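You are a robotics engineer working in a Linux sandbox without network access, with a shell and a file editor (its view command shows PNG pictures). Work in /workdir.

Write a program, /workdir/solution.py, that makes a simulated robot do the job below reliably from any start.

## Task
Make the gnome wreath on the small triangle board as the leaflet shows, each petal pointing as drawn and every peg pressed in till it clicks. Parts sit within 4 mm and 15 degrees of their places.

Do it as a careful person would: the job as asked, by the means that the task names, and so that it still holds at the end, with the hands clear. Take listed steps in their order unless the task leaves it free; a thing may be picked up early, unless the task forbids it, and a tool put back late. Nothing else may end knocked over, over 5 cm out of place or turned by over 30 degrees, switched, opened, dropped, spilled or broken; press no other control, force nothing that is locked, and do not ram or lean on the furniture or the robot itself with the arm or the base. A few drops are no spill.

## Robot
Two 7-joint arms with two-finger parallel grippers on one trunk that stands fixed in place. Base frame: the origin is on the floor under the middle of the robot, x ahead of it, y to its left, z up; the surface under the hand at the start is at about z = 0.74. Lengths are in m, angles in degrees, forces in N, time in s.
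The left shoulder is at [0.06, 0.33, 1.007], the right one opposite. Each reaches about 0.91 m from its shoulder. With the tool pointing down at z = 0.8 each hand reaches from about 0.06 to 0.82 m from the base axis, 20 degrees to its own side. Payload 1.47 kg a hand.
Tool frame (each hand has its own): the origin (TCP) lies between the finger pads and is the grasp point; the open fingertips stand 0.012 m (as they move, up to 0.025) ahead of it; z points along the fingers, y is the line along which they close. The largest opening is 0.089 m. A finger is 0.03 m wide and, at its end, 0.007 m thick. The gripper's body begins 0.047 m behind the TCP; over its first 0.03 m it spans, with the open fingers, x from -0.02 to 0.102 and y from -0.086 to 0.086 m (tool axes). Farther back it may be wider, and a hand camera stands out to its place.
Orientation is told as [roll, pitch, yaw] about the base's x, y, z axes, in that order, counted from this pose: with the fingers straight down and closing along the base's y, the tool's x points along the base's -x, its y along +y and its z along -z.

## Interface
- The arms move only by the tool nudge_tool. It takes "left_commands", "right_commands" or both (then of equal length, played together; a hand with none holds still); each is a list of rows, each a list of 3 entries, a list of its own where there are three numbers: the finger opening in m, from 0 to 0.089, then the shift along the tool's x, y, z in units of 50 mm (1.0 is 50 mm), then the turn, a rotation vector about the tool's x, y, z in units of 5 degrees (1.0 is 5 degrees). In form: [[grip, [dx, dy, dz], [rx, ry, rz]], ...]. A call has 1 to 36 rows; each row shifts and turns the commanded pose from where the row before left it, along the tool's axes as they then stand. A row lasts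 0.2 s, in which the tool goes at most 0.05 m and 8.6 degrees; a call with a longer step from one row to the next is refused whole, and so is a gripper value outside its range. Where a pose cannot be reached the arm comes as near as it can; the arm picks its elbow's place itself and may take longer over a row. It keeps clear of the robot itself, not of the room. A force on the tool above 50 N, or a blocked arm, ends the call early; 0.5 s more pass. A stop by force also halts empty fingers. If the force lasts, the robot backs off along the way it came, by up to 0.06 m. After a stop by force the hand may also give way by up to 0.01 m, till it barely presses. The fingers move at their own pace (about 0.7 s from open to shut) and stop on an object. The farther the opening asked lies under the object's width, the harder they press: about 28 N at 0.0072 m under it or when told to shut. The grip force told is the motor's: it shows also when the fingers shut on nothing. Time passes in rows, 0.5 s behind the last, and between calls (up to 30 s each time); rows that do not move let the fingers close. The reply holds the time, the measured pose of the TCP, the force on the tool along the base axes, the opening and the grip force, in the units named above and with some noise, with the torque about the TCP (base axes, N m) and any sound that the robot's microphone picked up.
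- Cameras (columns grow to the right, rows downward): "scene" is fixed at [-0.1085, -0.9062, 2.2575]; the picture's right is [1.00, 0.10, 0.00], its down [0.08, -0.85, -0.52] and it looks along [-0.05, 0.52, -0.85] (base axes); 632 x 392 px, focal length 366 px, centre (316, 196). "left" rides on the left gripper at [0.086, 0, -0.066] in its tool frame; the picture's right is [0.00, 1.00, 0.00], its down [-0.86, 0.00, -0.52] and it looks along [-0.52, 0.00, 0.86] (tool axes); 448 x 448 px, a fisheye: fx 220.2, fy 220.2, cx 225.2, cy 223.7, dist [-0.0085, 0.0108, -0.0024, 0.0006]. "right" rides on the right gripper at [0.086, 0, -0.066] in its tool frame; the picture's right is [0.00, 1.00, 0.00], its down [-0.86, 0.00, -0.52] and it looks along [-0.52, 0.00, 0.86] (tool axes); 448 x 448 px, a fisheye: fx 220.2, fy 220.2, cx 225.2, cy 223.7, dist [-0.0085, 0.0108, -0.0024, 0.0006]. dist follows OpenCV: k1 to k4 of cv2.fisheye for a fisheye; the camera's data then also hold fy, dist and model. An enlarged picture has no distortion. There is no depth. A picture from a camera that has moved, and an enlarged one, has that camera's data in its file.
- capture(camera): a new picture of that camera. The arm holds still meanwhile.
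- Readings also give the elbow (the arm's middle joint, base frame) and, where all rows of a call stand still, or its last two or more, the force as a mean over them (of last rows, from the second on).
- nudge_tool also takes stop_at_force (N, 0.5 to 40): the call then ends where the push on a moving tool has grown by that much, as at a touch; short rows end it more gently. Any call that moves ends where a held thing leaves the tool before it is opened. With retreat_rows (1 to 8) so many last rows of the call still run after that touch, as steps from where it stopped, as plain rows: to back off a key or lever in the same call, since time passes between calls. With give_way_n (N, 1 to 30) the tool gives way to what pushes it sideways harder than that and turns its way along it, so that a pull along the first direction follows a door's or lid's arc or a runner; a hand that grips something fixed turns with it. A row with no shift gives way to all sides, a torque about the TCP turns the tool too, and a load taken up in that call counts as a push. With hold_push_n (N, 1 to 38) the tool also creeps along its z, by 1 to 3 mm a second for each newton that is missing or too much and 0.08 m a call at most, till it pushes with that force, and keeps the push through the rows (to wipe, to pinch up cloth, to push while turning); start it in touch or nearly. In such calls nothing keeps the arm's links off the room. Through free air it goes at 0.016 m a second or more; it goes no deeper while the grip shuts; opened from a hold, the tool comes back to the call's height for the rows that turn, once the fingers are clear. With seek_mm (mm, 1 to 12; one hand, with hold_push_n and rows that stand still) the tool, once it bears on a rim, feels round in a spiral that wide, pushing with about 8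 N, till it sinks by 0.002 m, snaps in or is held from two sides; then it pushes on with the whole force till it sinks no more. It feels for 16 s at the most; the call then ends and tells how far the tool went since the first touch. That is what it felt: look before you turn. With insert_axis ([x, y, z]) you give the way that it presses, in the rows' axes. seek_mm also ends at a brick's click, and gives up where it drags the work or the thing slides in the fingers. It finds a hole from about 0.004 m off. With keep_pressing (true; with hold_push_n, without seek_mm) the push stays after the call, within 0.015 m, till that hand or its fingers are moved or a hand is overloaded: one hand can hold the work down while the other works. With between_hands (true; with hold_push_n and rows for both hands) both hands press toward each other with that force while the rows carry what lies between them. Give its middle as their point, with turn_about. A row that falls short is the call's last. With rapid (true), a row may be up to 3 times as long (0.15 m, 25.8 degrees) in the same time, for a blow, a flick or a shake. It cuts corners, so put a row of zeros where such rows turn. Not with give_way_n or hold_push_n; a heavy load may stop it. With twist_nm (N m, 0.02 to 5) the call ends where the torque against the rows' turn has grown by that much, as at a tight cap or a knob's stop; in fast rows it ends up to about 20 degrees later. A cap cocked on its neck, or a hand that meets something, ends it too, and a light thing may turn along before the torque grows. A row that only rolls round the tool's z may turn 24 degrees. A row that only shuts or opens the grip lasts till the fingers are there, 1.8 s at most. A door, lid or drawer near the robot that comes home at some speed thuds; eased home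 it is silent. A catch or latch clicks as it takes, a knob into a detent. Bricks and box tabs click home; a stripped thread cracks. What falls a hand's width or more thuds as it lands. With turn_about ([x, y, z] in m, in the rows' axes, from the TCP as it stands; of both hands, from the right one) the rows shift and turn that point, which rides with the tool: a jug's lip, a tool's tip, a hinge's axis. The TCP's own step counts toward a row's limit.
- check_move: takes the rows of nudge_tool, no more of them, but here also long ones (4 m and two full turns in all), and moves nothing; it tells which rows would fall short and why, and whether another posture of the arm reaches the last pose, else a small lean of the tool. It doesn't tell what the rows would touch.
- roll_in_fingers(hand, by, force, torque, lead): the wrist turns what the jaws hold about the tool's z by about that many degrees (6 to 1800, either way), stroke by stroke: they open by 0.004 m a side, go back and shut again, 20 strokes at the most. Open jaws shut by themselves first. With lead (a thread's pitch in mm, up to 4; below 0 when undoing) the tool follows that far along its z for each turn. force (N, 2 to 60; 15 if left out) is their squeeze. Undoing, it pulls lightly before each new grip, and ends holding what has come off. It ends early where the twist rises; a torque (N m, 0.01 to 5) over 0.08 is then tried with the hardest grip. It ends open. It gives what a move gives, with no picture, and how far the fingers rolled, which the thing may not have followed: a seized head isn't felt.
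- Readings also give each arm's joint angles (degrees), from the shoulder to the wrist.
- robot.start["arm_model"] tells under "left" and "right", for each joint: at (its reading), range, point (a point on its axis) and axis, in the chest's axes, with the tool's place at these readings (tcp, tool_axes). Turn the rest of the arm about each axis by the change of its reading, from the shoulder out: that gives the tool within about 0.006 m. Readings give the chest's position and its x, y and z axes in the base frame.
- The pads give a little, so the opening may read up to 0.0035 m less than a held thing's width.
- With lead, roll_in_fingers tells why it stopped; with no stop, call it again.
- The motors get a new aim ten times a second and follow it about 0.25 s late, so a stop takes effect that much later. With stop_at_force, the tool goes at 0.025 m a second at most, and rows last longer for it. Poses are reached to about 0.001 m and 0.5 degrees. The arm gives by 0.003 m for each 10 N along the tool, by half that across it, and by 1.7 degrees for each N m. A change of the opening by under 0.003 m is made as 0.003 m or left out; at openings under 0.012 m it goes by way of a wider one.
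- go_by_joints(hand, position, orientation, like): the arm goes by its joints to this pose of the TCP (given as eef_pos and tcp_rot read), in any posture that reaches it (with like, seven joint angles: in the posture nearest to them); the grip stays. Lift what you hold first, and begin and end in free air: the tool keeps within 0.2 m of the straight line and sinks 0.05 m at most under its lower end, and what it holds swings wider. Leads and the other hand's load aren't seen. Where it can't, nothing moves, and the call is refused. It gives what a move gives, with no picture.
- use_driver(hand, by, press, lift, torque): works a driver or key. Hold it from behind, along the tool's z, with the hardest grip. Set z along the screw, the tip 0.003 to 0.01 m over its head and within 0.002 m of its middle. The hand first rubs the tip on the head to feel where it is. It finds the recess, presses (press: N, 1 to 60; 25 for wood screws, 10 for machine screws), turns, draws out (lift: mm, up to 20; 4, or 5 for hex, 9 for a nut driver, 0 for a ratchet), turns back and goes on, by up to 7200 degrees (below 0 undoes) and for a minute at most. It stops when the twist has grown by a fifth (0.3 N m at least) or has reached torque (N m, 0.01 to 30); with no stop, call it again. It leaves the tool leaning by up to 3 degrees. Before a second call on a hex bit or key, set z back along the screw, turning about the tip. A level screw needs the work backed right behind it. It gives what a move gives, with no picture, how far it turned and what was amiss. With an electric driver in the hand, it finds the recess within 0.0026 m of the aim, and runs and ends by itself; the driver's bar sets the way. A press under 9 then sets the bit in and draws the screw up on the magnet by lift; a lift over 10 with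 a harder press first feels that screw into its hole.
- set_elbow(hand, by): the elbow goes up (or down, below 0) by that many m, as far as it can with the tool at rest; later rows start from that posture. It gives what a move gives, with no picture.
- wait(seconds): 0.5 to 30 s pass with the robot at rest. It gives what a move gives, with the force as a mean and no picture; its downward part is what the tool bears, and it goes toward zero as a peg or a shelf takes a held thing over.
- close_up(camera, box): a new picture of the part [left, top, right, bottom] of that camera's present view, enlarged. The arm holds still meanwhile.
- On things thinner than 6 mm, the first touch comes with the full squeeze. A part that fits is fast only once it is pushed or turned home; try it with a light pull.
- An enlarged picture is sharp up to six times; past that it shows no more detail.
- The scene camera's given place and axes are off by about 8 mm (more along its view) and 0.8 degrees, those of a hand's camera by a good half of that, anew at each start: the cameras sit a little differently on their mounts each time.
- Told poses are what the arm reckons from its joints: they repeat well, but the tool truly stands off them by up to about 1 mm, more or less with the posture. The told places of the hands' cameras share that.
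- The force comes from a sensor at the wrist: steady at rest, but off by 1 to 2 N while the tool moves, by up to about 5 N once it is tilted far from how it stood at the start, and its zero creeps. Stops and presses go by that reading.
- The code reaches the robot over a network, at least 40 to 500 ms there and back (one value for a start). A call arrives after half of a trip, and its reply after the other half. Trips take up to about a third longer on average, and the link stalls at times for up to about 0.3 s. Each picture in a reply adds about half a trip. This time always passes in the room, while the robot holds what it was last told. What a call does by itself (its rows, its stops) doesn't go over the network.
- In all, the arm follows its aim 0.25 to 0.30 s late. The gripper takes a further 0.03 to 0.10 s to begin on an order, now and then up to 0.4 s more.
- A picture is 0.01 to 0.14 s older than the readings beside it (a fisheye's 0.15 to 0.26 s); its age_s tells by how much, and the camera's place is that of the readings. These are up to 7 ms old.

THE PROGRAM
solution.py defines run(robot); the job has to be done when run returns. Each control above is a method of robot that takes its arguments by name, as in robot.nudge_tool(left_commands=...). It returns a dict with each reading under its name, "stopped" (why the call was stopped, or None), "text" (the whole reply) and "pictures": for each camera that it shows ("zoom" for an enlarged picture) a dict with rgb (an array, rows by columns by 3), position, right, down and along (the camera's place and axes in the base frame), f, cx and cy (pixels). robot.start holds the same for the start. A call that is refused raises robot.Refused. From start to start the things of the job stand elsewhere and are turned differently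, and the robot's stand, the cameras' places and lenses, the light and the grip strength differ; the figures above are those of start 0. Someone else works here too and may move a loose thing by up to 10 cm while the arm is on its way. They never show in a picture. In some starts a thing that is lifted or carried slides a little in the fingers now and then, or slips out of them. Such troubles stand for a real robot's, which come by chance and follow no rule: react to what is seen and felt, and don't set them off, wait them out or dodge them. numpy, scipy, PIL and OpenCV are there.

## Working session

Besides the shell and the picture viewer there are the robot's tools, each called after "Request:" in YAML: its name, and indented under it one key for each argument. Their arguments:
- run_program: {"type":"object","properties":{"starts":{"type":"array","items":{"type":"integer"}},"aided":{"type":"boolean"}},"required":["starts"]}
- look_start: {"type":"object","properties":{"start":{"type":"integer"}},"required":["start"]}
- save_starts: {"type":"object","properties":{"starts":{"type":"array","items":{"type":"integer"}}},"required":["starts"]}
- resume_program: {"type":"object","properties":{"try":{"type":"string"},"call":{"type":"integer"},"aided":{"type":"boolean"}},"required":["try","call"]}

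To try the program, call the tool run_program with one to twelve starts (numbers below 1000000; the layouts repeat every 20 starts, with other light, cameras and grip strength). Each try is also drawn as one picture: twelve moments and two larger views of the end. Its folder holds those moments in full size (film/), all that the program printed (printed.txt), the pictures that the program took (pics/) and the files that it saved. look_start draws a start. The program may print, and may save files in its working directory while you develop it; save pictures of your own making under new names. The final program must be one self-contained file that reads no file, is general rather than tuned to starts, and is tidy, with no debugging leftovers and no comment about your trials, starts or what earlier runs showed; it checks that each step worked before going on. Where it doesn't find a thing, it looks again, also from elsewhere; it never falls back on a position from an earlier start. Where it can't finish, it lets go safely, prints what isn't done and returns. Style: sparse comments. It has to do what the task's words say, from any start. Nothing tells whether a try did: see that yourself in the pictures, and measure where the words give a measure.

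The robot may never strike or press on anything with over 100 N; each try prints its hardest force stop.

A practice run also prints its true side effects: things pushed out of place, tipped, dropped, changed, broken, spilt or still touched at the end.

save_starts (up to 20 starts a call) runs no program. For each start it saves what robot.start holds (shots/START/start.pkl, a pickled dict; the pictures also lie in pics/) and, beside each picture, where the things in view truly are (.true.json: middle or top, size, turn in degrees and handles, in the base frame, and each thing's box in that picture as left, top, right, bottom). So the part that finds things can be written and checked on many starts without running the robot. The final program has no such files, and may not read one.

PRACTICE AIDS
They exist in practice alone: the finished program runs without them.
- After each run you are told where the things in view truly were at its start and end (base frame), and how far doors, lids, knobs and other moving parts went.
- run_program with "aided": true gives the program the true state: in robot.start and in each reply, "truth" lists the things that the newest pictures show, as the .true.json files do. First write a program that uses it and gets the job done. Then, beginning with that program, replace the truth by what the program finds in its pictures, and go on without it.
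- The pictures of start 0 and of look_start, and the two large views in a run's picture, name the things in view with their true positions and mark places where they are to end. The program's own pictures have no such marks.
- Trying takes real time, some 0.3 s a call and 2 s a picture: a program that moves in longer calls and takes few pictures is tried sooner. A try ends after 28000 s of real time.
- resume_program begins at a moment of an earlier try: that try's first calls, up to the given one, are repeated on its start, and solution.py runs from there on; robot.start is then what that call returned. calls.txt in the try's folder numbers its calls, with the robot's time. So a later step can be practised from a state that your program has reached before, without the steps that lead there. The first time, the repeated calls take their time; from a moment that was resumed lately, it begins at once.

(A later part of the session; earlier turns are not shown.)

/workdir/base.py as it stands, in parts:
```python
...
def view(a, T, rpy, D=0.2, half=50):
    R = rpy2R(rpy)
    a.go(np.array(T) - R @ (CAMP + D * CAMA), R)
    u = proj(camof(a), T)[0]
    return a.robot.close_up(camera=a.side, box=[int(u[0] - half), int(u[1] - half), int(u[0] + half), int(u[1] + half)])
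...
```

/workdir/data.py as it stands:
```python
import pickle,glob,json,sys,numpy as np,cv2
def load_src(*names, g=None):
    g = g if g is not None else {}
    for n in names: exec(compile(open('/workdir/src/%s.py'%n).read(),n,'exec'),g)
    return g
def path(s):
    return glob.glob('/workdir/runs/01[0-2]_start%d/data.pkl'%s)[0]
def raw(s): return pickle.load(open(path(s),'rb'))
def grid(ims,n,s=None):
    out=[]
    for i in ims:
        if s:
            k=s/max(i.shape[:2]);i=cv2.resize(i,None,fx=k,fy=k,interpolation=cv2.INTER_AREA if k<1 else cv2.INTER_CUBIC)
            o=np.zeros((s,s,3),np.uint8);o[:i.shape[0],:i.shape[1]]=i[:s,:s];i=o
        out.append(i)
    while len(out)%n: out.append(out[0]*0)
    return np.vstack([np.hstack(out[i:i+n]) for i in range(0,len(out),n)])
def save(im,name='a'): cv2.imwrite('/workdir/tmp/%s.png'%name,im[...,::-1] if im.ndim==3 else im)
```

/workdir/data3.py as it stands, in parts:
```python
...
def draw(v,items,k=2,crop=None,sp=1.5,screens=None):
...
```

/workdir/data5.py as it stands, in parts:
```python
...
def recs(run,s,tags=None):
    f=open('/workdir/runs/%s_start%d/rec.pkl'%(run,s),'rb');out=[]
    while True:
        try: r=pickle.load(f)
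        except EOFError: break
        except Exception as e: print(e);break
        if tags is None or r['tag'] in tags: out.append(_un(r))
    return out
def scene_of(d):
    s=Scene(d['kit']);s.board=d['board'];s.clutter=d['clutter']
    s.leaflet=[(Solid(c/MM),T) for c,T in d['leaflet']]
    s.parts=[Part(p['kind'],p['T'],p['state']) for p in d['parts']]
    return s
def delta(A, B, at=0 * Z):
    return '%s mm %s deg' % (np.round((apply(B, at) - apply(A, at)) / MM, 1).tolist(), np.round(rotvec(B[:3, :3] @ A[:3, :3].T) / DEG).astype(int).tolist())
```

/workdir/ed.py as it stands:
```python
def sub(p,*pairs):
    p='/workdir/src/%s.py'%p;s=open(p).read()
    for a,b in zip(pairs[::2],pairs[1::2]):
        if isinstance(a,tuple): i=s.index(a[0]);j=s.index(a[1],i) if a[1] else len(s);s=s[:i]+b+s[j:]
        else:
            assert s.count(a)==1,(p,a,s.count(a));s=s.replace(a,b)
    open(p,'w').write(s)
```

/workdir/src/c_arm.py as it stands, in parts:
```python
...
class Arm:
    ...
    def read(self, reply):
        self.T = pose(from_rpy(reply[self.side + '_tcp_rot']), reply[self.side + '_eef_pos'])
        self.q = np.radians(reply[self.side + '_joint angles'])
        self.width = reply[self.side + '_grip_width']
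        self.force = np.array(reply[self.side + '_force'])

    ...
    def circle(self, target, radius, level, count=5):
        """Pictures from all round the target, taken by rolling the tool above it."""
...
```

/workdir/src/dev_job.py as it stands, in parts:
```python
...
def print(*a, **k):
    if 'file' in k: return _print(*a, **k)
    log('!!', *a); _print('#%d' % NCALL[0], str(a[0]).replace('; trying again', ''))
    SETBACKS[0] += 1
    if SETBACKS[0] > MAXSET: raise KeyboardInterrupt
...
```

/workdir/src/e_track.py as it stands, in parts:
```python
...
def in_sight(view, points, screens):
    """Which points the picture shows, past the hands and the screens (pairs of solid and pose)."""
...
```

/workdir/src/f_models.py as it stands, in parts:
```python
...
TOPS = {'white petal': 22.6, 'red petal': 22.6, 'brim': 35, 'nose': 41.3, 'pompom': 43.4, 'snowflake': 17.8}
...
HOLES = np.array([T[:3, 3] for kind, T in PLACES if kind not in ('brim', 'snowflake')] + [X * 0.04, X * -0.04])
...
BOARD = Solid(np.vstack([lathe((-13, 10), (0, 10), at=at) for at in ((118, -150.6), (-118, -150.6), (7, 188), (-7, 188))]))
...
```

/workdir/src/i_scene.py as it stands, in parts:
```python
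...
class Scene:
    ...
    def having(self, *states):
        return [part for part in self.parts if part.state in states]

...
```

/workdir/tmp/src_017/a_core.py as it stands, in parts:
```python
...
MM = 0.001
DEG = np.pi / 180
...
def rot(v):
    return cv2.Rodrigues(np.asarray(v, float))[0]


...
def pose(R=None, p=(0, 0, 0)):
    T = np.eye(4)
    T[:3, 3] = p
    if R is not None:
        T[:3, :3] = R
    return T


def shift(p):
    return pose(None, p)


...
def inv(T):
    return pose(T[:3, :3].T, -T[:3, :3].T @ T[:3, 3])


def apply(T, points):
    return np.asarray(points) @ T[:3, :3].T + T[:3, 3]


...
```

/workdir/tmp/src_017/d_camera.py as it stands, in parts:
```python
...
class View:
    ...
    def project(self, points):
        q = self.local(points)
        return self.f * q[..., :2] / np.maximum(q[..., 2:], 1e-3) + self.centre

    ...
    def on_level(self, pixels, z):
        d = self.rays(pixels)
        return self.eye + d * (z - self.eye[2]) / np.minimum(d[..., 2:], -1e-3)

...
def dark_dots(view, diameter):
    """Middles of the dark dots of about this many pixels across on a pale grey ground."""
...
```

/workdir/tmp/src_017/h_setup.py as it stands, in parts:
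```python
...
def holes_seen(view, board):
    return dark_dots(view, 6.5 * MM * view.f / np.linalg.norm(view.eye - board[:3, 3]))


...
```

```bash
cd /workdir; cat src/f_models.py src/g_scan.py src/e_track.py
```

```text
# ---------------------------------------------------------------- the kit and its parts
# Sizes are in millimetres. The board's frame has its origin on top, between the brim's holes,
# with y toward the tip. A part's frame has its origin at the foot, with the peg along -z.

TABLE_HEIGHT = 0.74
TABLE = -22.2 * MM
PEG = 11 * MM
LEAF_ROOT, LEAF_TIP = np.array([6.5, 0, 15.1]), np.array([84.0, 0, 49.0])
LEAF_AXIS = unit(LEAF_TIP - LEAF_ROOT)
LEAF_NORMAL = np.cross(LEAF_AXIS, Y)


def peg(x=0):
    return lathe((-11.2, 0.7), (-7.7, 3), (2, 3), sides=12, at=(x, 0))


def ball(radius, height):
    return directions(140) * radius * 1.008 + height * Z


def petal(colour):
    sections = [(0, 7, 3), (0.22, 15.5, 3.8), (0.36, 19.5, 4.2), (0.5, 21.5, 4.1), (0.64, 20, 3.8),
                (0.78, 15.5, 2.7), (0.9, 8.6, 1.5), (1, 1.2, 0.5)]
    ring = lathe((0, 1), sides=8)
    leaf = np.vstack([LEAF_ROOT + s * (LEAF_TIP - LEAF_ROOT) + ring[:, :1] * wide * Y + ring[:, 1:2] * thick * LEAF_NORMAL
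                      for s, wide, thick in sections])
    return Solid(lathe((0, 8.5), (22.6, 8.5)), leaf, peg(), contrasts=[colour, colour, WHITE])


def snowflake():
    arm = box((-2.7, 2.7), (0, 24), (0.8, 3.6))
    twigs = [box((-1.9, 1.9), (0, 7.4), (0.8, 3.6)) @ rot(Z * side).T + 15 * Y for side in (-1, 1)]
    blue = [piece @ rot(Z * k * 60 * DEG).T for k in range(6) for piece in [arm] + twigs]
    knob = lathe((1, 7.3), (10.5, 7.3), (14, 6.3), (16.8, 3.6), (17.8, 0.1))
    return Solid(*blue, knob, peg(), contrasts=[BLUE] * 18 + [WHITE] * 2)


def brim():
    body = np.vstack([box((-82.5, 82.5), (-12, 12), (35, 34)), box((-83.5, 83.5), (-15.5, 15.5), (6, 30)),
                      box((-79, 79), (-12, 12), (0, 1))])
    return Solid(body, peg(-40), peg(40))


SOLIDS = {
    'white petal': petal(WHITE),
    'red petal': petal(RED),
    'brim': brim(),
    'nose': Solid(ball(20.8, 20.5), peg(), contrasts=[PEACH, WHITE]),
    'pompom': Solid(ball(19.4, 24), lathe((0, 6), (10, 6)), peg()),
    'snowflake': snowflake(),
}

TOPS = {'white petal': 22.6, 'red petal': 22.6, 'brim': 35, 'nose': 41.3, 'pompom': 43.4, 'snowflake': 17.8}


def seat(x, y, z=0, turn=0):
    return pose(rot(Z * turn * DEG), np.array([x, y, z]) * MM)


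def row(turn, *spots):
    return [seat(side * x, y, turn=turn) for x, y in spots for side in ((1, -1) if x else (1,))]


# The leaflet's steps, in their order.
STEPS = [
    ('white petal', row(-90, (0, -146), (44, -134), (88, -121))),
    ('white petal', row(-90, (22, -94), (66, -81))),
    ('brim', [seat(0, 0)]),
    ('nose', [seat(0, -43)]),
    ('white petal', row(-90, (54, -41))),
    ('red petal', row(90, (23, 75))),
    ('red petal', row(90, (0, 35), (46, 35))),
    ('pompom', [seat(0, 182)]),
    ('snowflake', [seat(0, 0, 35)]),
]
PLACES = [(kind, place) for kind, places in STEPS for place in places]

HOLES = np.array([T[:3, 3] for kind, T in PLACES if kind not in ('brim', 'snowflake')] + [X * 0.04, X * -0.04])

HOLDERS = (
    [('white petal', seat(x, -259.8, 1, -90)) for x in range(-135, 136, 54)]
    + [('white petal', seat(x, -366.8, 1, -90)) for x in range(-108, 109, 54)]
    + [('red petal', seat(x, 336, 1, 90)) for x in range(-120, 121, 60)]
    + [('brim', seat(55, 270.5, 1)), ('nose', seat(-105, 270.5, 1)),
       ('pompom', seat(-110, 193, 1)), ('snowflake', seat(110, 193, 1))])

HOLDER_HOLES = np.array([apply(T, X * x) for kind, T in HOLDERS for x in ((-0.04, 0.04) if kind == 'brim' else (0,))])

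BOARD = Solid(np.vstack([lathe((-13, 10), (0, 10), at=at) for at in ((118, -150.6), (-118, -150.6), (7, 188), (-7, 188))]))

RACKS = Solid(
    box((-164.5, 164.5), (-451, 428), (-22, -13)),
    box((-148, 148), (-273, -247), (-13, 1)), box((-148, 148), (-298.5, -292), (-13, 27.5)),
    box((-121, 121), (-380, -354), (-13, 1)), box((-121, 121), (-405.5, -399), (-13, 27.5)),
    box((-133, 133), (323, 349), (-13, 1)), box((-133, 133), (368, 374.5), (-13, 27.5)),
    box((-125, 125), (257.5, 284), (-13, 1)),
    box((-123, -97), (180, 206), (-13, 1)), box((97, 123), (180, 206), (-13, 1)))

# The least share of its outline and of its colour that the pictures must show of a part.
EVIDENCE = {'white petal': (0.4, 0.5), 'red petal': (0.4, 0.6), 'brim': (0.45, 0.7), 'nose': (0.3, 0.7),
            'pompom': (0.24, 0.6), 'snowflake': (0.3, 0.4)}


def has_colour(kind, tones):
    red, yellow = tones[..., 1], tones[..., 2]
    if kind == 'red petal':
        return red > 0.7
    if kind == 'snowflake':
        return (red < -0.08) & (yellow < -0.04)
    if kind == 'nose':
        return (red > 0.12) & (red < 0.6) & (red - yellow > -0.07)
    return (np.abs(red) < 0.13) & (np.abs(yellow) < 0.2)


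# ---------------------------------------------------------------- finding things

def edge_map(view, level, cell, low, high):
    """The picture's edge directions as laid on a level plane, and that map's corner."""
    height = view.eye[2] - level
    low = np.maximum(np.minimum(low, view.eye[:2] + 1.5 * (low - view.eye[:2])), view.eye[:2] - height)
    high = np.minimum(np.maximum(high, view.eye[:2] + 1.5 * (high - view.eye[:2])), view.eye[:2] + height)
    if np.any(high - low < 10 * cell):
        return None
    spots = np.dstack(np.meshgrid(np.arange(low[0], high[0], cell), np.arange(low[1], high[1], cell), [level]))
    soft = cv2.GaussianBlur(view.tones, (0, 0), 1.3 * cell * view.f / height)
    flat = view.sample(soft @ np.float32([[1, 0], [0, 1.2], [0, 1.2]]), spots)
    slopes = np.dstack([cv2.Sobel(flat, -1, 1, 0), cv2.Sobel(flat, -1, 0, 1)]) / np.float32(8 * cell / MM)
    size = np.linalg.norm(slopes, axis=-1) + 1e-6
    peak = cv2.dilate(size, np.ones((5, 5), np.uint8))
    seen = view.holds(view.project(spots), 2) & (np.linalg.norm(spots - view.eye, axis=-1) < 1.42 * height)
    slopes *= (seen * (size / peak) ** 1.2 / np.hypot(size, 0.02))[..., None]
    return slopes, np.dstack([(slopes ** 2).sum(-1), seen]).astype(np.float32), low


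def edge_cloud(views, low, high, table, cell):
    """Points in space where the pictures agree on an edge: a sweep of level planes."""
    maps = [(view.eye, edge_map(view, table, cell, low, high)) for view in views]
    size = np.ceil((high - low) / cell).astype(int)
    best, heights = np.zeros((2, size[1], size[0]), np.float32)
    for z in table + np.arange(-1.5, 85, 1.5) * MM:
        total, tally = np.zeros((size[1], size[0], 4), np.float32), np.zeros((size[1], size[0], 2), np.float32)
        for eye, (slopes, counts, corner) in (entry for entry in maps if entry[1]):
            scale = (eye[2] - table) / (eye[2] - z)
            offset = (eye[:2] + scale * (low - eye[:2]) - corner) / cell
            first = np.clip(-offset / scale, 0, size).astype(int)
            last = np.clip((counts.shape[1::-1] - offset) / scale, 0, size).astype(int)
            if np.all(last > first):
                M = np.c_[scale * np.eye(2), offset + scale * first]
                for source, target in ((slopes, total), (counts, tally)):
                    target[first[1]:last[1], first[0]:last[0]] += cv2.warpAffine(
                        source, M, (last - first).tolist(), flags=cv2.INTER_LINEAR | cv2.WARP_INVERSE_MAP)
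        pairs = tally[..., 1] * (tally[..., 1] - 1)
        agreement = cv2.GaussianBlur((np.einsum('ijk,ijk->ij', total, total) - tally[..., 0]) / (pairs + 4), (0, 0), 0.8)
        heights[agreement > best] = z
        best = np.maximum(best, agreement)
    rows, cols = np.nonzero((best > 0.17) & (best > 0.87 * cv2.dilate(best, np.ones((3, 3), np.uint8))))
    return np.c_[low[0] + cell * cols, low[1] + cell * rows, heights[rows, cols]]


def clumps(points, gap, least):
    """The groups of at least so many points that hang together, the largest first."""
    pairs = cKDTree(points).query_pairs(gap, output_type='ndarray')
    links = coo_matrix((np.ones(len(pairs)), pairs.T), shape=(len(points),) * 2)
    labels = connected_components(links, directed=False)[1]
    counts = np.bincount(labels)
    return [points[labels == k] for k in np.argsort(-counts) if counts[k] >= least]


@lru_cache(maxsize=None)
def outlines(solid):
    """The solid's silhouette from every side, padded to one length, with weights."""
    sides = directions(250)
    found = [solid.outline(solid.middle + 0.25 * side, solid.radius / 10)[0] - solid.middle for side in sides]
    count = max(map(len, found))
    return (sides, np.array([np.resize(points, (count, 3)) for points in found]),
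            np.array([np.arange(count) < len(points) for points in found]))


def guesses(solid, cloud, clump, table, starts=500):
    """Poses whose silhouettes from above lie along the cloud, at the clump; the best first."""
    cell, chance = 2 * MM, np.random.default_rng(len(cloud))
    low = cloud.min(0) - 0.02
    grid = np.full(np.ceil((cloud.max(0) + 0.02 - low) / cell).astype(int), -1)
    grid[tuple(((cloud - low) / cell).astype(int).T)] = np.arange(len(cloud))
    nearest = grid[tuple(ndimage.distance_transform_edt(grid < 0, return_distances=False, return_indices=True))]
    sides, shapes, valid = outlines(solid)
    seeds = clump[chance.integers(len(clump), size=60)]
    seeds = np.array([cloud[np.linalg.norm(cloud - seed, axis=1) < solid.radius].mean(0) for seed in seeds])
    p = seeds[chance.integers(60, size=starts)] + chance.normal(0, 4 * MM, (starts, 3))
    R = Rotation.from_quat(chance.normal(size=(starts, 4))).as_matrix()
    for k, soft in enumerate(np.geomspace(8 * MM, 1.8 * MM, 18)):
        side = (R[:, 2] @ sides.T).argmax(1)
        points = shapes[side] @ R.transpose(0, 2, 1) + p[:, None]
        cells = np.clip(((points - low) / cell).astype(int), 0, np.array(grid.shape) - 1)
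        pull = cloud[nearest[cells[..., 0], cells[..., 1], cells[..., 2]]] - points
        match = valid[side] / (1 + (pull ** 2).sum(-1) / soft ** 2)
        sunk = np.maximum(table - (points[..., 2]).min(1), 0)
        merit = (match - 0.45 * valid[side]).sum(1) - sunk / MM
        weights = (match ** 2 / (match ** 2).sum(1, keepdims=True))[..., None]
        centre = (weights * points).sum(1)
        arms = points - centre[:, None]
        spread = (weights * arms).transpose(0, 2, 1) @ arms
        inertia = np.trace(spread, axis1=1, axis2=2)[:, None, None] * np.eye(3) - spread + 1e-6 * np.eye(3)
        turn = np.linalg.solve(inertia, (weights * np.cross(arms, pull)).sum(1)[..., None])[..., 0]
        step = Rotation.from_rotvec(1.5 * turn).as_matrix()
        R, p = step @ R, (step @ (p - centre)[..., None])[..., 0] + centre + 1.5 * (weights * pull).sum(1)
        keep = np.argsort(-merit)[:len(p) // 2 if k in (3, 7) else len(p)]
        R, p = R[keep], p[keep]
    return [pose(r, middle - r @ solid.middle) for r, middle in zip(R, p)]


def alike(solid, A, B, tolerance):
    """Whether the solid fills much the same space at both poses."""
    probes = np.vstack([piece[[0, len(piece) // 2, -1]] for piece in solid.pieces])
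    return solid.distance(apply(inv(B) @ A, probes)).max() < tolerance


def colour_share(kind, T, views, screens):
    """How much of what the pictures show at this pose has the part's colour."""
    points = apply(T, SOLIDS[kind].skin[::5])
    votes = [[False]]
    for view in views:
        seen = points[in_sight(view, points, screens)]
        if len(seen):
            votes.append(has_colour(kind, view.tones_at(seen)))
    return np.concatenate(votes).mean()


def beside_colour(kind, cloud, views):
    """The cloud's points that most pictures show next to the part's colour."""
    votes, counts = np.zeros((2, len(cloud)))
    for view in views if len(cloud) else []:
        size = 2 * int(2.5 * MM * view.f / (view.eye[2] - cloud[0, 2]) + 0.5) + 1
        mask = cv2.medianBlur(has_colour(kind, view.tones).astype(np.uint8), 3)
        seen = view.holds(view.project(cloud))
        if seen.any():
            votes[seen] += view.sample(cv2.dilate(mask, np.ones((size, size), np.uint8)), cloud[seen, None])[:, 0]
            counts[seen] += 1
    return cloud[votes > 0.6 * counts]


def from_above(views, point):
    return [view for view in views if angle(view.eye - point, Z) < 42 * DEG and view.holds(view.project(point), 10)]


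def distinct(solid, poses, count):
    chosen = []
    for T in poses:
        if len(chosen) < count and not any(alike(solid, T, other, 4 * MM) for other in chosen):
            chosen.append(T)
    return chosen


# ---------------------------------------------------------------- fitting a shape to pictures

def in_sight(view, points, screens):
    """Which points the picture shows, past the hands and the screens (pairs of solid and pose)."""
    seen = view.holds(view.project(points), 3)
    way = np.linalg.norm(points - view.eye, axis=1)
    for solid, T in [(gripper(width), T) for T, width in view.hands] + screens:
        back = inv(T)
        seen &= solid.entry(apply(back, view.eye), apply(back, points)) > 1 - 1.5 * MM / way
    return seen


def nearest_edges(view, points, normals, contrasts, span):
    """How far along each normal the likeliest edge lies, and how clear it is."""
    pixel = np.median(np.linalg.norm(view.project(points + MM * normals) - view.project(points), axis=1))
    step = max(0.7 / pixel, 0.35) * MM
    marks = np.arange(-int(span / step) - 2, int(span / step) + 3) * step
    along = np.cross(normals, unit(points - view.eye))[:, None] * np.array([[-2], [0], [2]]) * step
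    light = view.sample(view.light, (points[:, None] + along)[:, :, None] + normals[:, None, None] * marks[:, None])
    tones = light / light.mean((1, 2), keepdims=True) @ TONES
    change = np.gradient(tones.mean(1), axis=1)
    rise = np.maximum(-np.einsum('ijk,ik->ij', change, contrasts), 0) + 0.35 * np.linalg.norm(change, axis=-1)
    rise -= np.linalg.norm(tones[:, 2] - tones[:, 0], axis=-1) / 8
    rise *= 0.5 * MM / step
    before, here, after = rise[:, :-2], rise[:, 1:-1], rise[:, 2:]
    peaks = np.where((here >= before) & (here > after), np.maximum(here - 0.005, 0), 0)
    best = np.arange(len(points)), (peaks * np.exp(-(marks[1:-1] / span) ** 2)).argmax(1)
    fine = (after - before)[best] / np.maximum(2 * (2 * here - before - after)[best], 1e-6)
    return marks[1:-1][best[1]] + step * np.clip(fine, -1, 1), peaks[best] / (peaks[best] + 0.03)


def outline_edges(solid, T, views, screens, span, swell, sway):
    found, spacing = [np.zeros((0, 9))], max(solid.radius / 25, 1.5 * MM)
    for view in views:
        right = view.T[:3, 0]
        points, normals, contrasts = solid.outline(apply(inv(T), view.eye), spacing)
        points, normals = apply(T, points + swell * normals) + sway * right, normals @ T[:3, :3].T
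        seen = in_sight(view, points + MM * normals, screens)
        if seen.any():
            offsets, clear = nearest_edges(view, points[seen], normals[seen], contrasts[seen], span)
            found.append(np.c_[points[seen], normals[seen], normals[seen] @ right, offsets, clear])
    found = np.vstack(found)
    return found[:, :3], found[:, 3:6], *found[:, 6:].T


# How freely a fit may shift along x, y, z, turn about them, and sway.
ANY_WAY, LEVEL = (1, 1, 1, 1, 1, 1, 0), (1, 1, 0, 0, 0, 1, 0)
Fit = namedtuple('Fit', 'T score merit')


def track(solid, T, views, screens, spans=(4, 3, 2, 1.5), freedom=ANY_WAY, pivot=None, chance=0.2):
    """The pose near T whose outline lies on the pictures' edges, with the share of it that does.

    Its merit counts the matches beyond those expected by chance. Two more unknowns are fitted: the
    sway, a sideways error of the camera's place, and how far blur makes the outline swell.
    """
    stiffness = np.diag(np.r_[np.repeat([0.3, 3e-5, 0.3], [3, 3, 1]) / (np.square(freedom) + 1e-8), 10])
    pivot, total = apply(T, solid.middle) if pivot is None else pivot, np.zeros(8)
    for span in np.array(spans) * MM:
        points, normals, sideways, offsets, clear = outline_edges(solid, T, views, screens, span, total[7], total[6])
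        if len(points) < 12:
            return Fit(T, 0.0, -np.inf)
        J = np.c_[normals, np.cross(points - pivot - total[:3], normals), sideways, np.ones(len(points))]
        step = np.zeros(8)
        for softness in (1, 0.5, 0.3, 0.25):
            weights = clear / (1 + ((offsets - J @ step) / (softness * span)) ** 2) ** 2
            step = np.linalg.solve(J.T * weights @ J + stiffness, J.T * weights @ offsets - stiffness @ total)
        matches = clear * np.exp(-((offsets - J @ step) / MM) ** 2)
        T = shift(pivot + total[:3]) @ twist(step) @ shift(-pivot - total[:3]) @ T
        total += step
    return Fit(T, matches.mean(), (matches - chance).sum() / len(views))


def best_fit(solid, starts, views, screens, penalty=lambda T: 0, **limits):
    """Tracks from many starts and drops the worse ones round by round."""
    for spans in ((5, 3.5), (3, 2), (3, 2, 1.5)):
        fits = [track(solid, T, views, screens, spans, **limits) for T in starts]
        fits.sort(key=lambda fit: penalty(fit.T) - fit.merit)
        starts = [fit.T for fit in fits[:max(len(fits) // 4, 3)]]
    return fits[0]
```

```bash
cd /workdir; cat src/b_shapes.py src/dev_job.py src/dev_log.py data5.py ed.py; cat ev.sh lg2.sh
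```

```text
# ---------------------------------------------------------------- shapes

def across(axis):
    u = unit(np.cross(axis, X if abs(axis[0]) < 0.9 else Y))
    return u, np.cross(axis, u)


def directions(count):
    """Unit vectors spread evenly over the sphere."""
    z = 1 - (2 * np.arange(count) + 1) / count
    turn = np.arange(count) * np.pi * (3 - np.sqrt(5))
    return np.c_[np.sqrt(1 - z * z) * np.cos(turn), np.sqrt(1 - z * z) * np.sin(turn), z]


def thin_out(points, spacing):
    return points[np.unique(np.round(points / spacing), axis=0, return_index=True)[1]]


def box(xs, ys, zs):
    return np.array([(x, y, z) for x in xs for y in ys for z in zs], float)


def lathe(*rings, sides=16, at=(0, 0)):
    """Corners of a body of revolution about z, from (height, radius) pairs."""
    turn = np.arange(sides) * 2 * np.pi / sides
    return np.vstack([np.c_[at[0] + r * np.cos(turn), at[1] + r * np.sin(turn), np.full(sides, z)] for z, r in rings])


# How each colour stands out from the wood and the table, in the tones of View.tones.
WHITE, RED, BLUE, PEACH = (0.45, -1.0, -1.7), (0.0, 1.5, -0.5), (0.0, -1.2, -1.0), (0.0, 2.0, -2.0)


class Solid:
    """A union of convex pieces, each given by its corners in millimetres."""

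    def __init__(self, *pieces, contrasts=None):
        self.contrasts = np.array(contrasts or [WHITE] * len(pieces))
        self.hulls = [ConvexHull(piece * MM) for piece in pieces]
        self.pieces = [hull.points[hull.vertices] for hull in self.hulls]
        self.corners = np.vstack(self.pieces)
        self.middle = (self.corners.min(0) + self.corners.max(0)) / 2
        self.radius = np.linalg.norm(self.corners - self.middle, axis=1).max()
        planes = [np.unique(hull.equations.round(7), axis=0) for hull in self.hulls]
        ends = np.cumsum([len(p) for p in planes])
        self.spans = [slice(end - len(p), end) for p, end in zip(planes, ends)]
        self.normals, self.offsets = np.split(np.vstack(planes).astype(np.float32), [3], axis=1)

    def most(self, values):
        """The greatest of each piece's values, given one row of them for each plane."""
        return np.array([values[span].max(0) for span in self.spans])

    def distance(self, points):
        """How far the points lie outside, at least; below zero inside."""
        return self.most(self.normals @ np.float32(points.T) + self.offsets).min(0)

    def entry(self, eye, points):
        """Where the rays from the eye enter, as a share of the way to the points."""
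        closing = self.normals @ np.float32((points - eye).T)
        share = -(self.normals @ np.float32(eye[:, None]) + self.offsets) / np.where(closing == 0, 1e-12, closing)
        enters = self.most(np.where(closing < 0, share, 0))
        leaves = -self.most(np.where(closing < 0, -np.inf, -share))
        return np.where((enters < leaves) & (enters > 0), enters, np.inf).min(0)

    def outline(self, eye, spacing):
        """Points of the silhouette seen from the eye, their outward normals and their contrasts."""
        axis = unit(self.middle - eye)
        plane = np.array(across(axis)).T
        points, normals = [], []
        for corners in self.pieces:
            flat = (corners - eye) @ plane / ((corners - eye) @ axis)[:, None]
            order = cv2.convexHull(flat.astype(np.float32), returnPoints=False)[:, 0]
            sides = np.roll(corners[order], -1, 0) - corners[order]
            lengths = np.linalg.norm(np.cross(sides, axis), axis=1)
            marks = np.arange(min(spacing, lengths.sum()) / 2, lengths.sum(), spacing)
            k = np.searchsorted(np.cumsum(lengths), marks)
            points.append(corners[order][k] + sides[k] * (1 - (np.cumsum(lengths)[k] - marks) / lengths[k])[:, None])
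            normals.append(unit(np.cross(sides[k], points[-1] - eye)))
        contrasts = np.repeat(self.contrasts, [len(p) for p in points], axis=0)
        points, normals = np.vstack(points), np.vstack(normals)
        free = np.isinf(self.entry(eye, points + 0.6 * MM * normals))
        return points[free], normals[free], contrasts[free]

    def squashed(self, tool, share):
        """The solid as it looks when fingers at this pose pinch it to a share of its width."""
        pinch = tool @ np.diag([1, share, 1, 1]) @ inv(tool)
        return Solid(*[apply(pinch, piece) / MM for piece in self.pieces], contrasts=self.contrasts.tolist())

    @cached_property
    def skin(self):
        """Points all over the surface."""
        corners = np.vstack([hull.points[hull.simplices] for hull in self.hulls])
        areas = np.linalg.norm(np.cross(corners[:, 1] - corners[:, 0], corners[:, 2] - corners[:, 0]), axis=1) / 2
        chance = np.random.default_rng(0)
        picks = chance.choice(len(areas), int(areas.sum() / (1.5 * MM) ** 2), p=areas / areas.sum())
        points = np.einsum('ij,ijk->ik', chance.dirichlet([0.7] * 3, len(picks)), corners[picks])
        points = thin_out(np.vstack([self.corners, points]), 3 * MM)
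        return points[self.distance(points) > -0.5 * MM]


def fingertip(width):
    """How far the fingertips stand ahead of the TCP at this opening."""
    return np.sqrt(0.055 ** 2 - (width / 2 - 0.0078) ** 2) - 0.030


@lru_cache(maxsize=None)
def gripper_at(millimetres):
    w, tip = millimetres / 2, fingertip(millimetres * MM) / MM
    finger = [box((-16, 16), (w, w + 7.5), (tip - 40, tip)),
              box((-9, 9), (w, w + 14.5), (tip - 40, tip - 9)),
              np.vstack([box((-16, 16), (w + 4, w + 20), (tip - 53, tip - 39)),
                         box((-16, 16), (4, 58 + 0.63 * w), (-62, -42))])]
    return Solid(*finger, *[piece * [1, -1, 1] for piece in finger],
                 box((-21, 21), (-46, 46), (-130, -47)), box((0, 112), (-32, 32), (-110, -58)),
                 box((-59, -20), (-20, 20), (-126, -84)), box((-45, 45), (-48, 48), (-300, -105)))


def gripper(width):
    return gripper_at(int(round(width / MM)))


import traceback
REC = open('rec.pkl', 'wb')
def rec(tag, **k):
    def plain(o):
        if isinstance(o, View):
            return dict(view=True, png=cv2.imencode('.png', o.rgb)[1], f=o.f, cx=o.centre[0] + .5, cy=o.centre[1] + .5, side=o.side, tool=o.tool, mount=inv(o.tool) @ o.T, hands=o.hands, cast=o.cast)
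        if isinstance(o, Part): return dict(kind=o.kind, T=o.T, state=o.state)
        if isinstance(o, Scene): return dict(kit=o.kit, board=o.board, parts=plain(o.parts), leaflet=[(s.corners, T) for s, T in o.leaflet], clutter=o.clutter)
        if isinstance(o, Grasp): return o._asdict()
        if isinstance(o, dict): return {k: plain(v) for k, v in o.items()}
        if isinstance(o, (list, tuple)): return [plain(v) for v in o]
        return o
    pickle.dump(dict(tag=tag, call=NCALL[0], **plain(k)), REC); REC.flush()
def gname(g): return 'p%d w%d/%d at%s z%s' % (g.passes, g.width*1000, g.opening*1000, np.round((g.G[:3,3]+g.G[:3,2]*fingertip(g.width))*1000).astype(int).tolist(), np.round(g.G[:3,2],1).tolist())
def delta(A, B, at=0 * Z):
    return '%s mm %s deg' % (np.round((apply(B, at) - apply(A, at)) / MM, 1).tolist(), np.round(rotvec(B[:3, :3] @ A[:3, :3].T) / DEG).astype(int).tolist())
SEEN = []
_look = Arm.look
def look(self, *a):
    v = _look(self, *a); SEEN.append(v); del SEEN[:-60]; return v
Arm.look = look
LASTFIT = [None]
_track = track
def track(*a, **k):
    LASTFIT[0] = _track(*a, **k); return LASTFIT[0]
_print = print
def print(*a, **k):
    if 'file' in k: return _print(*a, **k)
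    log('!!', *a); _print('#%d' % NCALL[0], str(a[0]).replace('; trying again', ''))
    SETBACKS[0] += 1
    if SETBACKS[0] > MAXSET: raise KeyboardInterrupt
SETBACKS = [0]; MAXSET = 14
def hook(name, before=None, after=None):
    f = getattr(Job, name)
    def g(self, *a, **k):
        state = before(self, *a, **k) if before else None
        try:
            return f(self, *a, **k)
        finally:
            if after: after(self, state, *a, **k)
    setattr(Job, name, g)
hook('take_stock', None, lambda j, s, views: (rec('stock', views=views, scene=j.scene), log('STOCK', sum(p.state == 'racked' for p in j.scene.parts), len(j.scene.parts), j.scene.wanting(), j.scene.board[:3, 3].round(4), [(k, q.round(2).tolist()) for k, q in j.doubts[:3]])))
hook('fill', lambda j, kind, place: log('=== FILL', kind, (place[:3, 3] / MM).round().tolist()))
hook('examine', lambda j, p: p.T, lambda j, T, p: (rec('examine', views=SEEN[-5:], part=p, before=T, scene=j.scene), log('EXAMINE', p.kind, p.middle.round(3), p.examined, delta(T, p.T))))
hook('look_for', lambda j, *a: len(j.scene.parts), lambda j, n, kind, spot, *a: (rec('lookfor', views=SEEN[-5:], kind=kind, spot=spot, scene=j.scene), log('LOOKFOR', kind, spot.round(3), len(j.scene.parts) - n)))
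hook('pick', lambda j, p, arm, g, G: log('PICK', p.kind, p.state, p.middle.round(3), arm.side, gname(g), 'tilt %d skew %d' % (tilt(p.T @ G) / DEG, angle(G[:3, 2], g.G[:3, 2]) / DEG)))
hook('last_look', lambda j, arm, p: p.T, lambda j, T, arm, p: (rec('last', views=SEEN[-1:], part=p, before=T, scene=j.scene), log('LAST %.2f' % LASTFIT[0].score, delta(T, LASTFIT[0].T))))
_fih = fit_in_hand
def fit_in_hand(part, grasp, width, views):
    fit = _fih(part, grasp, width, views)
    rec('inspect', views=views, kind=part.kind, grasp=grasp, fit=fit.T, width=width)
    log('INSPECT %.2f w%.1f' % (fit.score, width / MM), delta(inv(grasp.G), fit.T))
    return fit
hook('drag', lambda j, p: log('DRAG', p.kind, p.middle.round(3)))
hook('set_down', lambda j, arm: log('SETDOWN', arm.side, arm.part.kind))
hook('tamp', lambda j, p: log('TAMP', p.kind))
hook('hand_over', lambda j, giver, g, T: log('HANDOVER from', giver.side, gname(g), 'tilts %d %d' % (tilt(T @ giver.grasp.G) / DEG, tilt(T @ g.G) / DEG)))
hook('locate_board', lambda j, *a: j.scene.board, lambda j, T, arm, place: (rec('board', views=SEEN[-1:], before=T, scene=j.scene, place=place, held=arm.T @ inv(arm.grasp.G)), log('BOARD %.2f' % LASTFIT[0].score, delta(T, j.scene.board))))
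hook('press', lambda j, arm, place, tool: log('PRESS', arm.side, 'tilt %d' % (tilt(tool) / DEG), 'goal', tool[:3, 3].round(4)))
def final_look(j):
    views = j.circle(apply(j.scene.board, [0, -0.05, 0]), 0.2)
    rec('final', views=views, scene=j.scene)
_wind = Job.wind_up
def wind_up(j):
    if not any(a.part for a in j.hands): final_look(j)
    _wind(j)
Job.wind_up = wind_up
_run = run
def run(robot):
    try:
        _run(robot)
    except KeyboardInterrupt:
        _print('too many setbacks')
    except Exception:
        log(traceback.format_exc()); _print(traceback.format_exc()[-500:])


import pickle, time
LOG = open('log.txt', 'w')
def log(*a):
    print(*a, file=LOG, flush=True)
_call = Hands.call
NCALL = [0]
def _logged(self, control, **k):
    t0 = time.time()
    r = _call(self, control, **k)
    NCALL[0] += 1
    side = k.get('hand') or k.get('camera') or ('left' if 'left_commands' in k else 'right')
    extra = {a: v for a, v in r.items() if not any(a.endswith(e) for e in ('_eef_pos', '_tcp_rot', '_force', '_torque', '_grip_width', '_joint angles', '_elbow', 'mean force')) and a not in ('text', 't', 'pictures', 'truth', 'chest position', 'chest axes', 'stopped') and 'allow' not in a}
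    opts = {a: v for a, v in k.items() if not a.endswith('commands') and a not in ('hand', 'camera', 'position', 'orientation', 'like')}
    if control == 'check_move':
        log('   #%d check' % NCALL[0], side[0], r['text'][:300].replace('\n', ' | '))
    elif control == 'close_up':
        log('   #%d pic' % NCALL[0], side[0], '%.1fs' % (time.time() - t0))
    else:
        log('   #%d' % NCALL[0], r.get('t'), control[:5], side[0], len(k.get(side + '_commands', [])), opts or '', r.get(side + '_eef_pos'), r.get(side + '_tcp_rot'), 'F', r.get(side + '_force'), 'w', r.get(side + '_grip_width'),
            'q', [int(v) for v in r.get(side + '_joint angles', [])], 'e', r.get(side + '_elbow', [0] * 3)[2], extra or '', 'STOP ' + str(r['stopped']) if r.get('stopped') else '', 'SHORT' if 'out of reach' in r['text'] else '', '%.1fs' % (time.time() - t0))
    return r
Hands.call = _logged
def dump(name, obj):
    def plain(o):
        if isinstance(o, View):
            return dict(view=True, rgb=o.rgb, f=o.f, cx=o.centre[0] + .5, cy=o.centre[1] + .5, side=o.side, tool=o.tool, mount=inv(o.tool) @ o.T, hands=o.hands, cast=o.cast)
        if isinstance(o, dict): return {k: plain(v) for k, v in o.items()}
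        if isinstance(o, (list, tuple)): return [plain(v) for v in o]
        return o
    pickle.dump(plain(obj), open(name + '.pkl', 'wb'))
exec(open('/workdir/data4.py').read())
def _un(o):
    if isinstance(o,dict):
        if o.get('view') is True:
            o=dict(o); o['rgb']=cv2.imdecode(o['png'],-1); return V(o)
        return {k:_un(v) for k,v in o.items()}
    if isinstance(o,list): return [_un(v) for v in o]
    return o
def recs(run,s,tags=None):
    f=open('/workdir/runs/%s_start%d/rec.pkl'%(run,s),'rb');out=[]
    while True:
        try: r=pickle.load(f)
        except EOFError: break
        except Exception as e: print(e);break
        if tags is None or r['tag'] in tags: out.append(_un(r))
    return out
def scene_of(d):
    s=Scene(d['kit']);s.board=d['board'];s.clutter=d['clutter']
    s.leaflet=[(Solid(c/MM),T) for c,T in d['leaflet']]
    s.parts=[Part(p['kind'],p['T'],p['state']) for p in d['parts']]
    return s
def delta(A, B, at=0 * Z):
    return '%s mm %s deg' % (np.round((apply(B, at) - apply(A, at)) / MM, 1).tolist(), np.round(rotvec(B[:3, :3] @ A[:3, :3].T) / DEG).astype(int).tolist())
def sub(p,*pairs):
    p='/workdir/src/%s.py'%p;s=open(p).read()
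    for a,b in zip(pairs[::2],pairs[1::2]):
        if isinstance(a,tuple): i=s.index(a[0]);j=s.index(a[1],i) if a[1] else len(s);s=s[:i]+b+s[j:]
        else:
            assert s.count(a)==1,(p,a,s.count(a));s=s.replace(a,b)
    open(p,'w').write(s)
#!/bin/bash
# compact events with call numbers: ev.sh run start [from to]
awk -v a=${3:-0} -v b=${4:-99999} '/^   #/{n=substr($1,2)+0;next} n>=a&&n<=b{print n,$0}' /workdir/runs/$1_start$2/log.txt | grep -v refused | sed -e 's/, /,/g' -e 's/ petal//' -e 's/ mm / /' -e 's/ deg//' -e 's/\([[ ,-]\)0\.\([0-9]\)/\1.\2/g' -e 's/\.0\([],]\)/\1/g' -e 's/; trying again//' -e 's/HANDOVER from/HO/' -e 's/INSPECT/INS/' -e 's/  */ /g' -e 's/ tilts* / t/' -e 's/ skew 0//' | cut -c1-120
#!/bin/bash
# compact calls: lg2.sh run start from to
W=400 ./lg.sh $1 $2 $3 $4 | sed -e "s/insert_axis: \[[^]]*\]//" -e 's/ e [0-9.]* */ /' -e 's/the [a-z]* tool went since the first touch/went/' -e 's/stop_at_force: /sf/' -e 's/hold_push_n: /push/' -e 's/seek_mm: /seek/' -e 's/hand out of reach,approached as far as the arm can/OOR/' -e 's/\[0\.\([0-9]\)/[.\1/g' -e 's/,0\.\([0-9]\)/,.\1/g' -e 's/-0\./-./g' -e 's/w 0\./w./' | { if [ -z "$Q" ]; then sed -e 's/q \[[^]]*\]//'; else cat; fi; } | cut -c1-${C:-190}
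```

```bash
cd /workdir; cat t10.py; echo ------; cat t12.py; echo ------; cat data4.py; echo -----; cat ps.py | head -50; ls runs | tail -30; ls t1*.py
```

```text
exec(open('data5.py').read())
ims=[]
for run,s,ii in (('019',27,[0,2,15,-3,-1]),('019',35,[1,-5,-4,-2,-1]),('019',31,[0,-2])):
  rs=recs(run,s,['board'])
  for i in ii:
    r=rs[i];v=r['views'][0];B=r['scene']['board']
    im=draw(v,[(BOARD,B)],1)
    for p in v.project(apply(B,np.vstack([HOLES,[0,0,.035]]))): cv2.circle(im,(int(round(p[0]*16)),int(round(p[1]*16))),16*6,(0,255,255),1,cv2.LINE_AA,4)
    p=v.project(apply(B,r['place'][:3,3]));cv2.circle(im,(int(p[0]),int(p[1])),12,(255,0,255),1)
    ims.append(im)
cv2.imwrite('tmp/a.png',grid(ims,4,448)[...,::-1])
------
exec(open('data5.py').read())
r=recs('019',31,['stock'])[0];sc=scene_of(r['scene']);views=r['views']
spot=np.array([.696,-.314,.759])
middle,span=apply(sc.kit,[.07,0,0]),np.array([.29,.56])
cloud=edge_cloud(views,spot[:2]-.1,spot[:2]+.1,sc.table,1.25*MM)
print(len(cloud));cloud=cloud[cloud[:,2]>sc.table+2.5*MM];print(len(cloud))
cloud=sc.unexplained(cloud,sc.things(middle,1));print(len(cloud))
col=beside_colour('white petal',cloud,views);print(len(col),[len(c) for c in clumps(col,7*MM,5)],[len(c) for c in clumps(cloud,7*MM,5)])
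vs=from_above(views,spot);ims=[]
for cl in clumps(col,7*MM,10):
    solid=SOLIDS['white petal'];nearby=col[cKDTree(cl).query(col)[0]<solid.radius]
    starts=distinct(solid,guesses(solid,nearby,cl,sc.table),8)
    fit,sure=sc.refit('white petal',starts,from_above(views,cl.mean(0)))
    print(len(cl),apply(fit.T,solid.middle),fit.score,sure,colour_share('white petal',fit.T,vs,[]))
    break
for v in vs:
    im=draw(v,[(solid,fit.T)],2,crop=.075);ims.append(im)
for v in vs:
    im=v.rgb.copy()
    im=cv2.resize(im,None,fx=3,fy=3,interpolation=cv2.INTER_CUBIC)
    for p in v.project(cloud): cv2.circle(im,(int(p[0]*3+1),int(p[1]*3+1)),1,(255,0,0),-1)
    for p in v.project(col): cv2.circle(im,(int(p[0]*3+1),int(p[1]*3+1)),1,(0,255,0),-1)
    c=(v.project(spot)*3).astype(int);ims.append(cv2.getRectSubPix(im,(450,450),(int(c[0]),int(c[1]))))
cv2.imwrite('tmp/a.png',grid(ims,len(vs),300)[...,::-1]);print(vs[0].cast,[v.tones_at(spot[None]).round(2) for v in vs])
------
from data import *
import time
exec(open('/workdir/data3.py').read().replace("'i_scene',","'i_scene','j_grasps','k_plan',"))
class FakeRobot:
    def __init__(s,start): s.start=start
def hands(s): return Hands(FakeRobot(pickle.load(open('/workdir/shots/%d/start.pkl'%s,'rb'))))
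def gname(g): return 'p%d w%d/%d at%s z%s'%(g.passes,g.width*1000,g.opening*1000,np.round((g.G[:3,3]+g.G[:3,2]*fingertip(g.width))*1000).astype(int).tolist(),np.round(g.G[:3,2],1).tolist())
-----
import re,sys,glob,numpy as np
# per press: first touch height, shift to the end, click force
for d in sys.argv[1:]:
    L=open('runs/%s/log.txt'%d).read().split('\n');out=[]
    kind=''
    for i,l in enumerate(L):
        if l.startswith('=== FILL'): kind=l.split()[2][:3]
        if l.startswith('PRESS'):
            g=np.array([float(v) for v in re.findall(r'-?\d*\.\d+',l.split('goal')[1])]);side=l.split()[1][0];rows=[];bs=0
            for m in L[i+1:i+30]:
                if m.startswith('BOARD'):
                    bs=float(m.split()[1]);g=g+np.array(eval(m[m.index('['):m.index(']')+1]))/1000
                elif m.startswith('   #'):
                    if ' pic ' in m: continue
                    v=re.findall(r'\[([^\]]*)\]',re.sub(r"'insert_axis': \[[^\]]*\]",'',m));rows.append((np.array(eval(v[0])),np.array(eval(v[2])),m))
                else: break
            k=[j for j,r in enumerate(rows) if "'stop_at_force': 6" in r[2]]
            if not k: continue
            k=k[0];c=[j for j,r in enumerate(rows) if 'snap' in r[2]]
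            t=(rows[k][0]-g)*1000
            s='%s%s b%.2f h%.0f'%(kind,side,bs,t[2])
            if c: e=(rows[c[0]][0]-g)*1000;s+=' e(%.0f,%.0f,%.0f) F%.0f'%(*e,rows[c[0]][1][2])
            else: s+=' NOCLICK'
            if any('seek' in r[2] for r in rows): s+=' seek'
            out.append(s)
    print(d,' | '.join(out))
014_start9
015_start1
015_start10
015_start13
015_start15
015_start18
015_start19
015_start2
015_start4
015_start9
016_start0
016_start1
016_start19
016_start4
017_start0
017_start1
017_start10
017_start12
017_start18
017_start4
018_start10
018_start19
019_start20
019_start22
019_start23
019_start24
019_start25
019_start27
019_start31
019_start35
t1.py
t10.py
t11.py
t12.py
```

```bash
cd /workdir; cp -r src src_019; cat > p1.py <<'EOF'
from ed import sub
sub('c_arm', "np.hypot(roll, lean) / (8 * DEG), 1))))", "(abs(roll) + lean) / (8.3 * DEG), 1))))")
sub('d_camera', "labels, _ = ndimage.label((depth > 0.3) & (ground[..., 2] > 0.7 * ground[..., 0]) & (ground[..., 2] > 35))",
 "labels, _ = ndimage.label((depth > 0.3) & (ground[..., 2] > 0.45 * np.median(ground[..., 2])))")
sub('i_scene', "    def move_kit(self, offset):", '''    def sight_holes(self, view, place):
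        """Sets the board onto its open holes, above all those near the place; tells whether they fix that place."""
        target = apply(self.board, place[:3, 3])
        holes = apply(self.board, np.vstack([HOLES, TOPS['brim'] * MM * Z]) if place[2, 3] else HOLES)
        screens = [(part.solid, part.T) for part in self.parts if part.state != 'dropped']
        holes = holes[in_sight(view, holes + 2 * MM * Z, screens)]
        dots = holes_seen(view, target)
        J, misses = [np.diag([0.2, 0.2, 0.046])], [np.zeros(3)]
        trust = 0
        for hole in holes if len(dots) else []:
            miss = min(view.on_level(dots, hole[2]) - hole, key=np.linalg.norm)
            weight = 1 / (1 + np.sum((hole - target) ** 2) / 0.08 ** 2)
            if np.linalg.norm(miss) < 6 * MM:
                J.append(weight ** 0.5 * np.c_[np.eye(2), np.cross(Z, hole - target)[:2]])
                misses.append(weight ** 0.5 * miss[:2])
                trust += weight
        x, y, turn = np.linalg.lstsq(np.vstack(J), np.concatenate(misses), rcond=None)[0]
        self.move_board(pose(rot(Z * turn), target + [x, y, 0]) @ shift(-target) @ self.board)
        return trust > 0.75

    def move_board(self, T):
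        for part in self.having('placed'):
            part.T = T @ inv(self.board) @ part.T
        self.board = T

    def move_kit(self, offset):''',
'''            for part in self.having('placed'):
                part.T = fit.T @ inv(self.board) @ part.T
            self.board = fit.T
        return''', '''            self.move_board(fit.T)
        return''')
sub('h_setup', '''def holes_seen(view, board):
    return dark_dots(view, 6.5 * MM * view.f / np.linalg.norm(view.eye - board[:3, 3]))
''', '''def holes_seen(view, near):
    return dark_dots(view, 6.5 * MM * view.f / np.linalg.norm(view.eye - near))
''', "dots = holes_seen(view, guess)", "dots = holes_seen(view, guess[:3, 3])", "holes_seen(view, board) for view", "holes_seen(view, board[:3, 3]) for view")
EOF
python3 p1.py; cat data3.py | head -30; cat > t13.py <<'EOF'
exec(open('data5.py').read())
for s in (20,22,23,25,27,31,35):
    out=[]
    for r in recs('019',s,['board']):
        sc=scene_of(r['scene']);v=r['views'][0];pl=r['place'];B=sc.board
        ok=sc.sight_holes(v,pl);t=apply(sc.board,pl[:3,3])
        d=(t-apply(B,pl[:3,3]))/MM
        dots=holes_seen(v,t)
        m=np.linalg.norm(v.on_level(dots,t[2])-t,axis=1).min()/MM if len(dots) else 99
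        out.append('%s%.1f/%s'%('' if ok else '!',np.linalg.norm(d),'%.1f'%m if m<6 else '-'))
    print(s,' '.join(out))
EOF
export OMP_NUM_THREADS=1 OPENBLAS_NUM_THREADS=1; timeout 500 python3 t13.py
```

```text
from data import *
import time
load_src('a_core','b_shapes','c_arm','d_camera','e_track','f_models','g_scan','h_setup','i_scene',g=globals())
S3=[1,2,4,9,10,13,15,18,19]
def V(d): return View(d,d['side'],d['tool'],d['mount'],d['hands'],d['cast'])
def unplain(o):
    if isinstance(o,dict): return V(o) if o.get('view') is True else {k:unplain(v) for k,v in o.items()}
    if isinstance(o,list): return [unplain(v) for v in o]
    return o
def load(p): return unplain(pickle.load(open(p,'rb')))
def d3(s): return load('/workdir/runs/015_start%d/data.pkl'%s)
def show(P,lo,hi,tab,cell=.001):
    n=np.ceil((hi-lo)/cell).astype(int)+2;im=np.zeros((n[1],n[0],3),np.uint8)
    col=cv2.applyColorMap(np.clip((P[:,2]-tab)/.085*235+20,0,255).astype(np.uint8)[None],cv2.COLORMAP_TURBO)[0,:,::-1]
    u=((P[:,:2]-lo)/cell+.5).astype(int)
    for a in(0,1):
        for b in(0,1): im[u[:,1]+a,u[:,0]+b]=col
    return im
def draw(v,items,k=2,crop=None,sp=1.5,screens=None):
    im=cv2.resize(np.clip(255*(v.rgb/255.)**0.8,0,255).astype(np.uint8),None,fx=k,fy=k,interpolation=cv2.INTER_CUBIC)
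    for it in items:
        solid,T=it[:2]
        p,n,_=solid.outline(apply(inv(T),v.eye),sp*MM);p=apply(T,p)
        if screens is not None: p=p[in_sight(v,p+n@T[:3,:3].T*MM,screens)]
        for u in np.clip((v.project(p)+.5)*k-.5,-1e4,1e4): cv2.circle(im,(int(u[0]*16),int(u[1]*16)),12,it[2] if len(it)>2 else (0,255,0),-1,cv2.LINE_AA,4)
    if crop:
        solid,T=items[0][:2];c=apply(T,solid.middle);u=v.project(c)*k;r=int(k*np.linalg.norm(v.project(c+crop*np.array(across(unit(c-v.eye))))-v.project(c),axis=1).mean())
        r=min(max(r,20),900);im=cv2.getRectSubPix(im,(2*r,2*r),(float(u[0]),float(u[1])))
    return im
def truth(s): return json.load(open(glob.glob('/workdir/shots/%d/pics/*scene*.true.json'%s)[0]))['things']
20 2.8/-
22 3.0/- 0.4/- 0.1/0.1 0.0/0.1 0.1/0.1 0.1/0.2 0.1/0.1 0.2/0.2 0.2/0.1 0.6/- 1.4/0.0 0.5/0.2
23 0.1/0.0
25 
27 3.2/- 3.2/- 2.2/- 0.1/0.3 0.1/0.2 0.2/0.3 0.1/0.2 0.3/0.3 0.0/0.3 0.2/0.3 0.7/- 1.6/0.1 1.0/0.2 !0.3/- 1.5/0.1 1.8/0.1 1.6/0.0 1.4/0.2 1.8/0.1 1.7/0.1 4.0/0.2 4.3/0.2 3.7/0.1
31 3.1/- 0.0/0.1 0.1/0.1 0.1/0.1 0.1/0.0 0.1/0.1 0.1/0.1 0.3/0.1 0.6/0.0 0.7/- 1.2/0.1 0.7/0.2
35 0.1/0.1 0.9/- 2.1/- 0.0/0.1 1.8/- 0.0/0.1 0.3/- 0.6/0.2 0.2/0.2 1.1/- 1.5/0.1 1.6/0.0 1.0/0.1 !0.7/- 1.2/0.1 1.6/0.0 0.9/- 1.1/0.1 1.5/0.1 3.3/0.1 3.1/0.1 4.7/0.2 !0.0/- 0.7/0.0
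```

```bash
cd /workdir; cat > t14.py <<'EOF'
exec(open('data5.py').read())
ims=[]
for s,i in ((22,0),(27,0),(27,13),(35,2),(35,13),(35,22)):
    r=recs('019',s,['board'])[i]
    sc=scene_of(r['scene']);v=r['views'][0];pl=r['place'];B=sc.board
    ok=sc.sight_holes(v,pl)
    im=cv2.resize(draw(v,[(BOARD,sc.board)],1),None,fx=1,fy=1)
    for T,c in ((B,(255,0,0)),(sc.board,(0,255,255))):
      for p in v.project(apply(T,np.vstack([HOLES,[0,0,.035]]))): cv2.circle(im,(int(round(p[0]*16)),int(round(p[1]*16))),16*6,c,1,cv2.LINE_AA,4)
    for p in holes_seen(v,apply(B,pl[:3,3])): cv2.circle(im,(int(p[0]),int(p[1])),1,(0,255,0),-1)
    p=v.project(apply(B,pl[:3,3]));cv2.circle(im,(int(p[0]),int(p[1])),12,(255,0,255),1)
    ims.append(im);print(s,i,delta(r['before'],B,pl[:3,3]),delta(B,sc.board,pl[:3,3]))
cv2.imwrite('tmp/a.png',grid(ims,3,448)[...,::-1])
EOF
export OMP_NUM_THREADS=1 OPENBLAS_NUM_THREADS=1; timeout 500 python3 t14.py
```

```text
22 0 [-1.2, 2.5, 0.0] mm [0, 0, 0] deg [1.1, -2.7, 0.0] mm [0, 0, 0] deg
27 0 [1.3, 1.8, -0.0] mm [0, 0, 0] deg [-1.0, -3.0, 0.0] mm [0, 0, 0] deg
27 13 [-0.4, -1.1, -0.0] mm [0, 0, 0] deg [-0.0, 0.3, 0.0] mm [0, 0, 0] deg
35 2 [-0.1, 1.2, -0.0] mm [0, 0, 0] deg [-0.1, -2.1, 0.0] mm [0, 0, 0] deg
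35 13 [-2.0, -1.7, -0.0] mm [0, 0, 0] deg [-0.1, 0.7, 0.0] mm [0, 0, 0] deg
35 22 [-2.5, 1.7, 0.0] mm [0, 0, 1] deg [0.0, 0.0, 0.0] mm [0, 0, 0] deg
```

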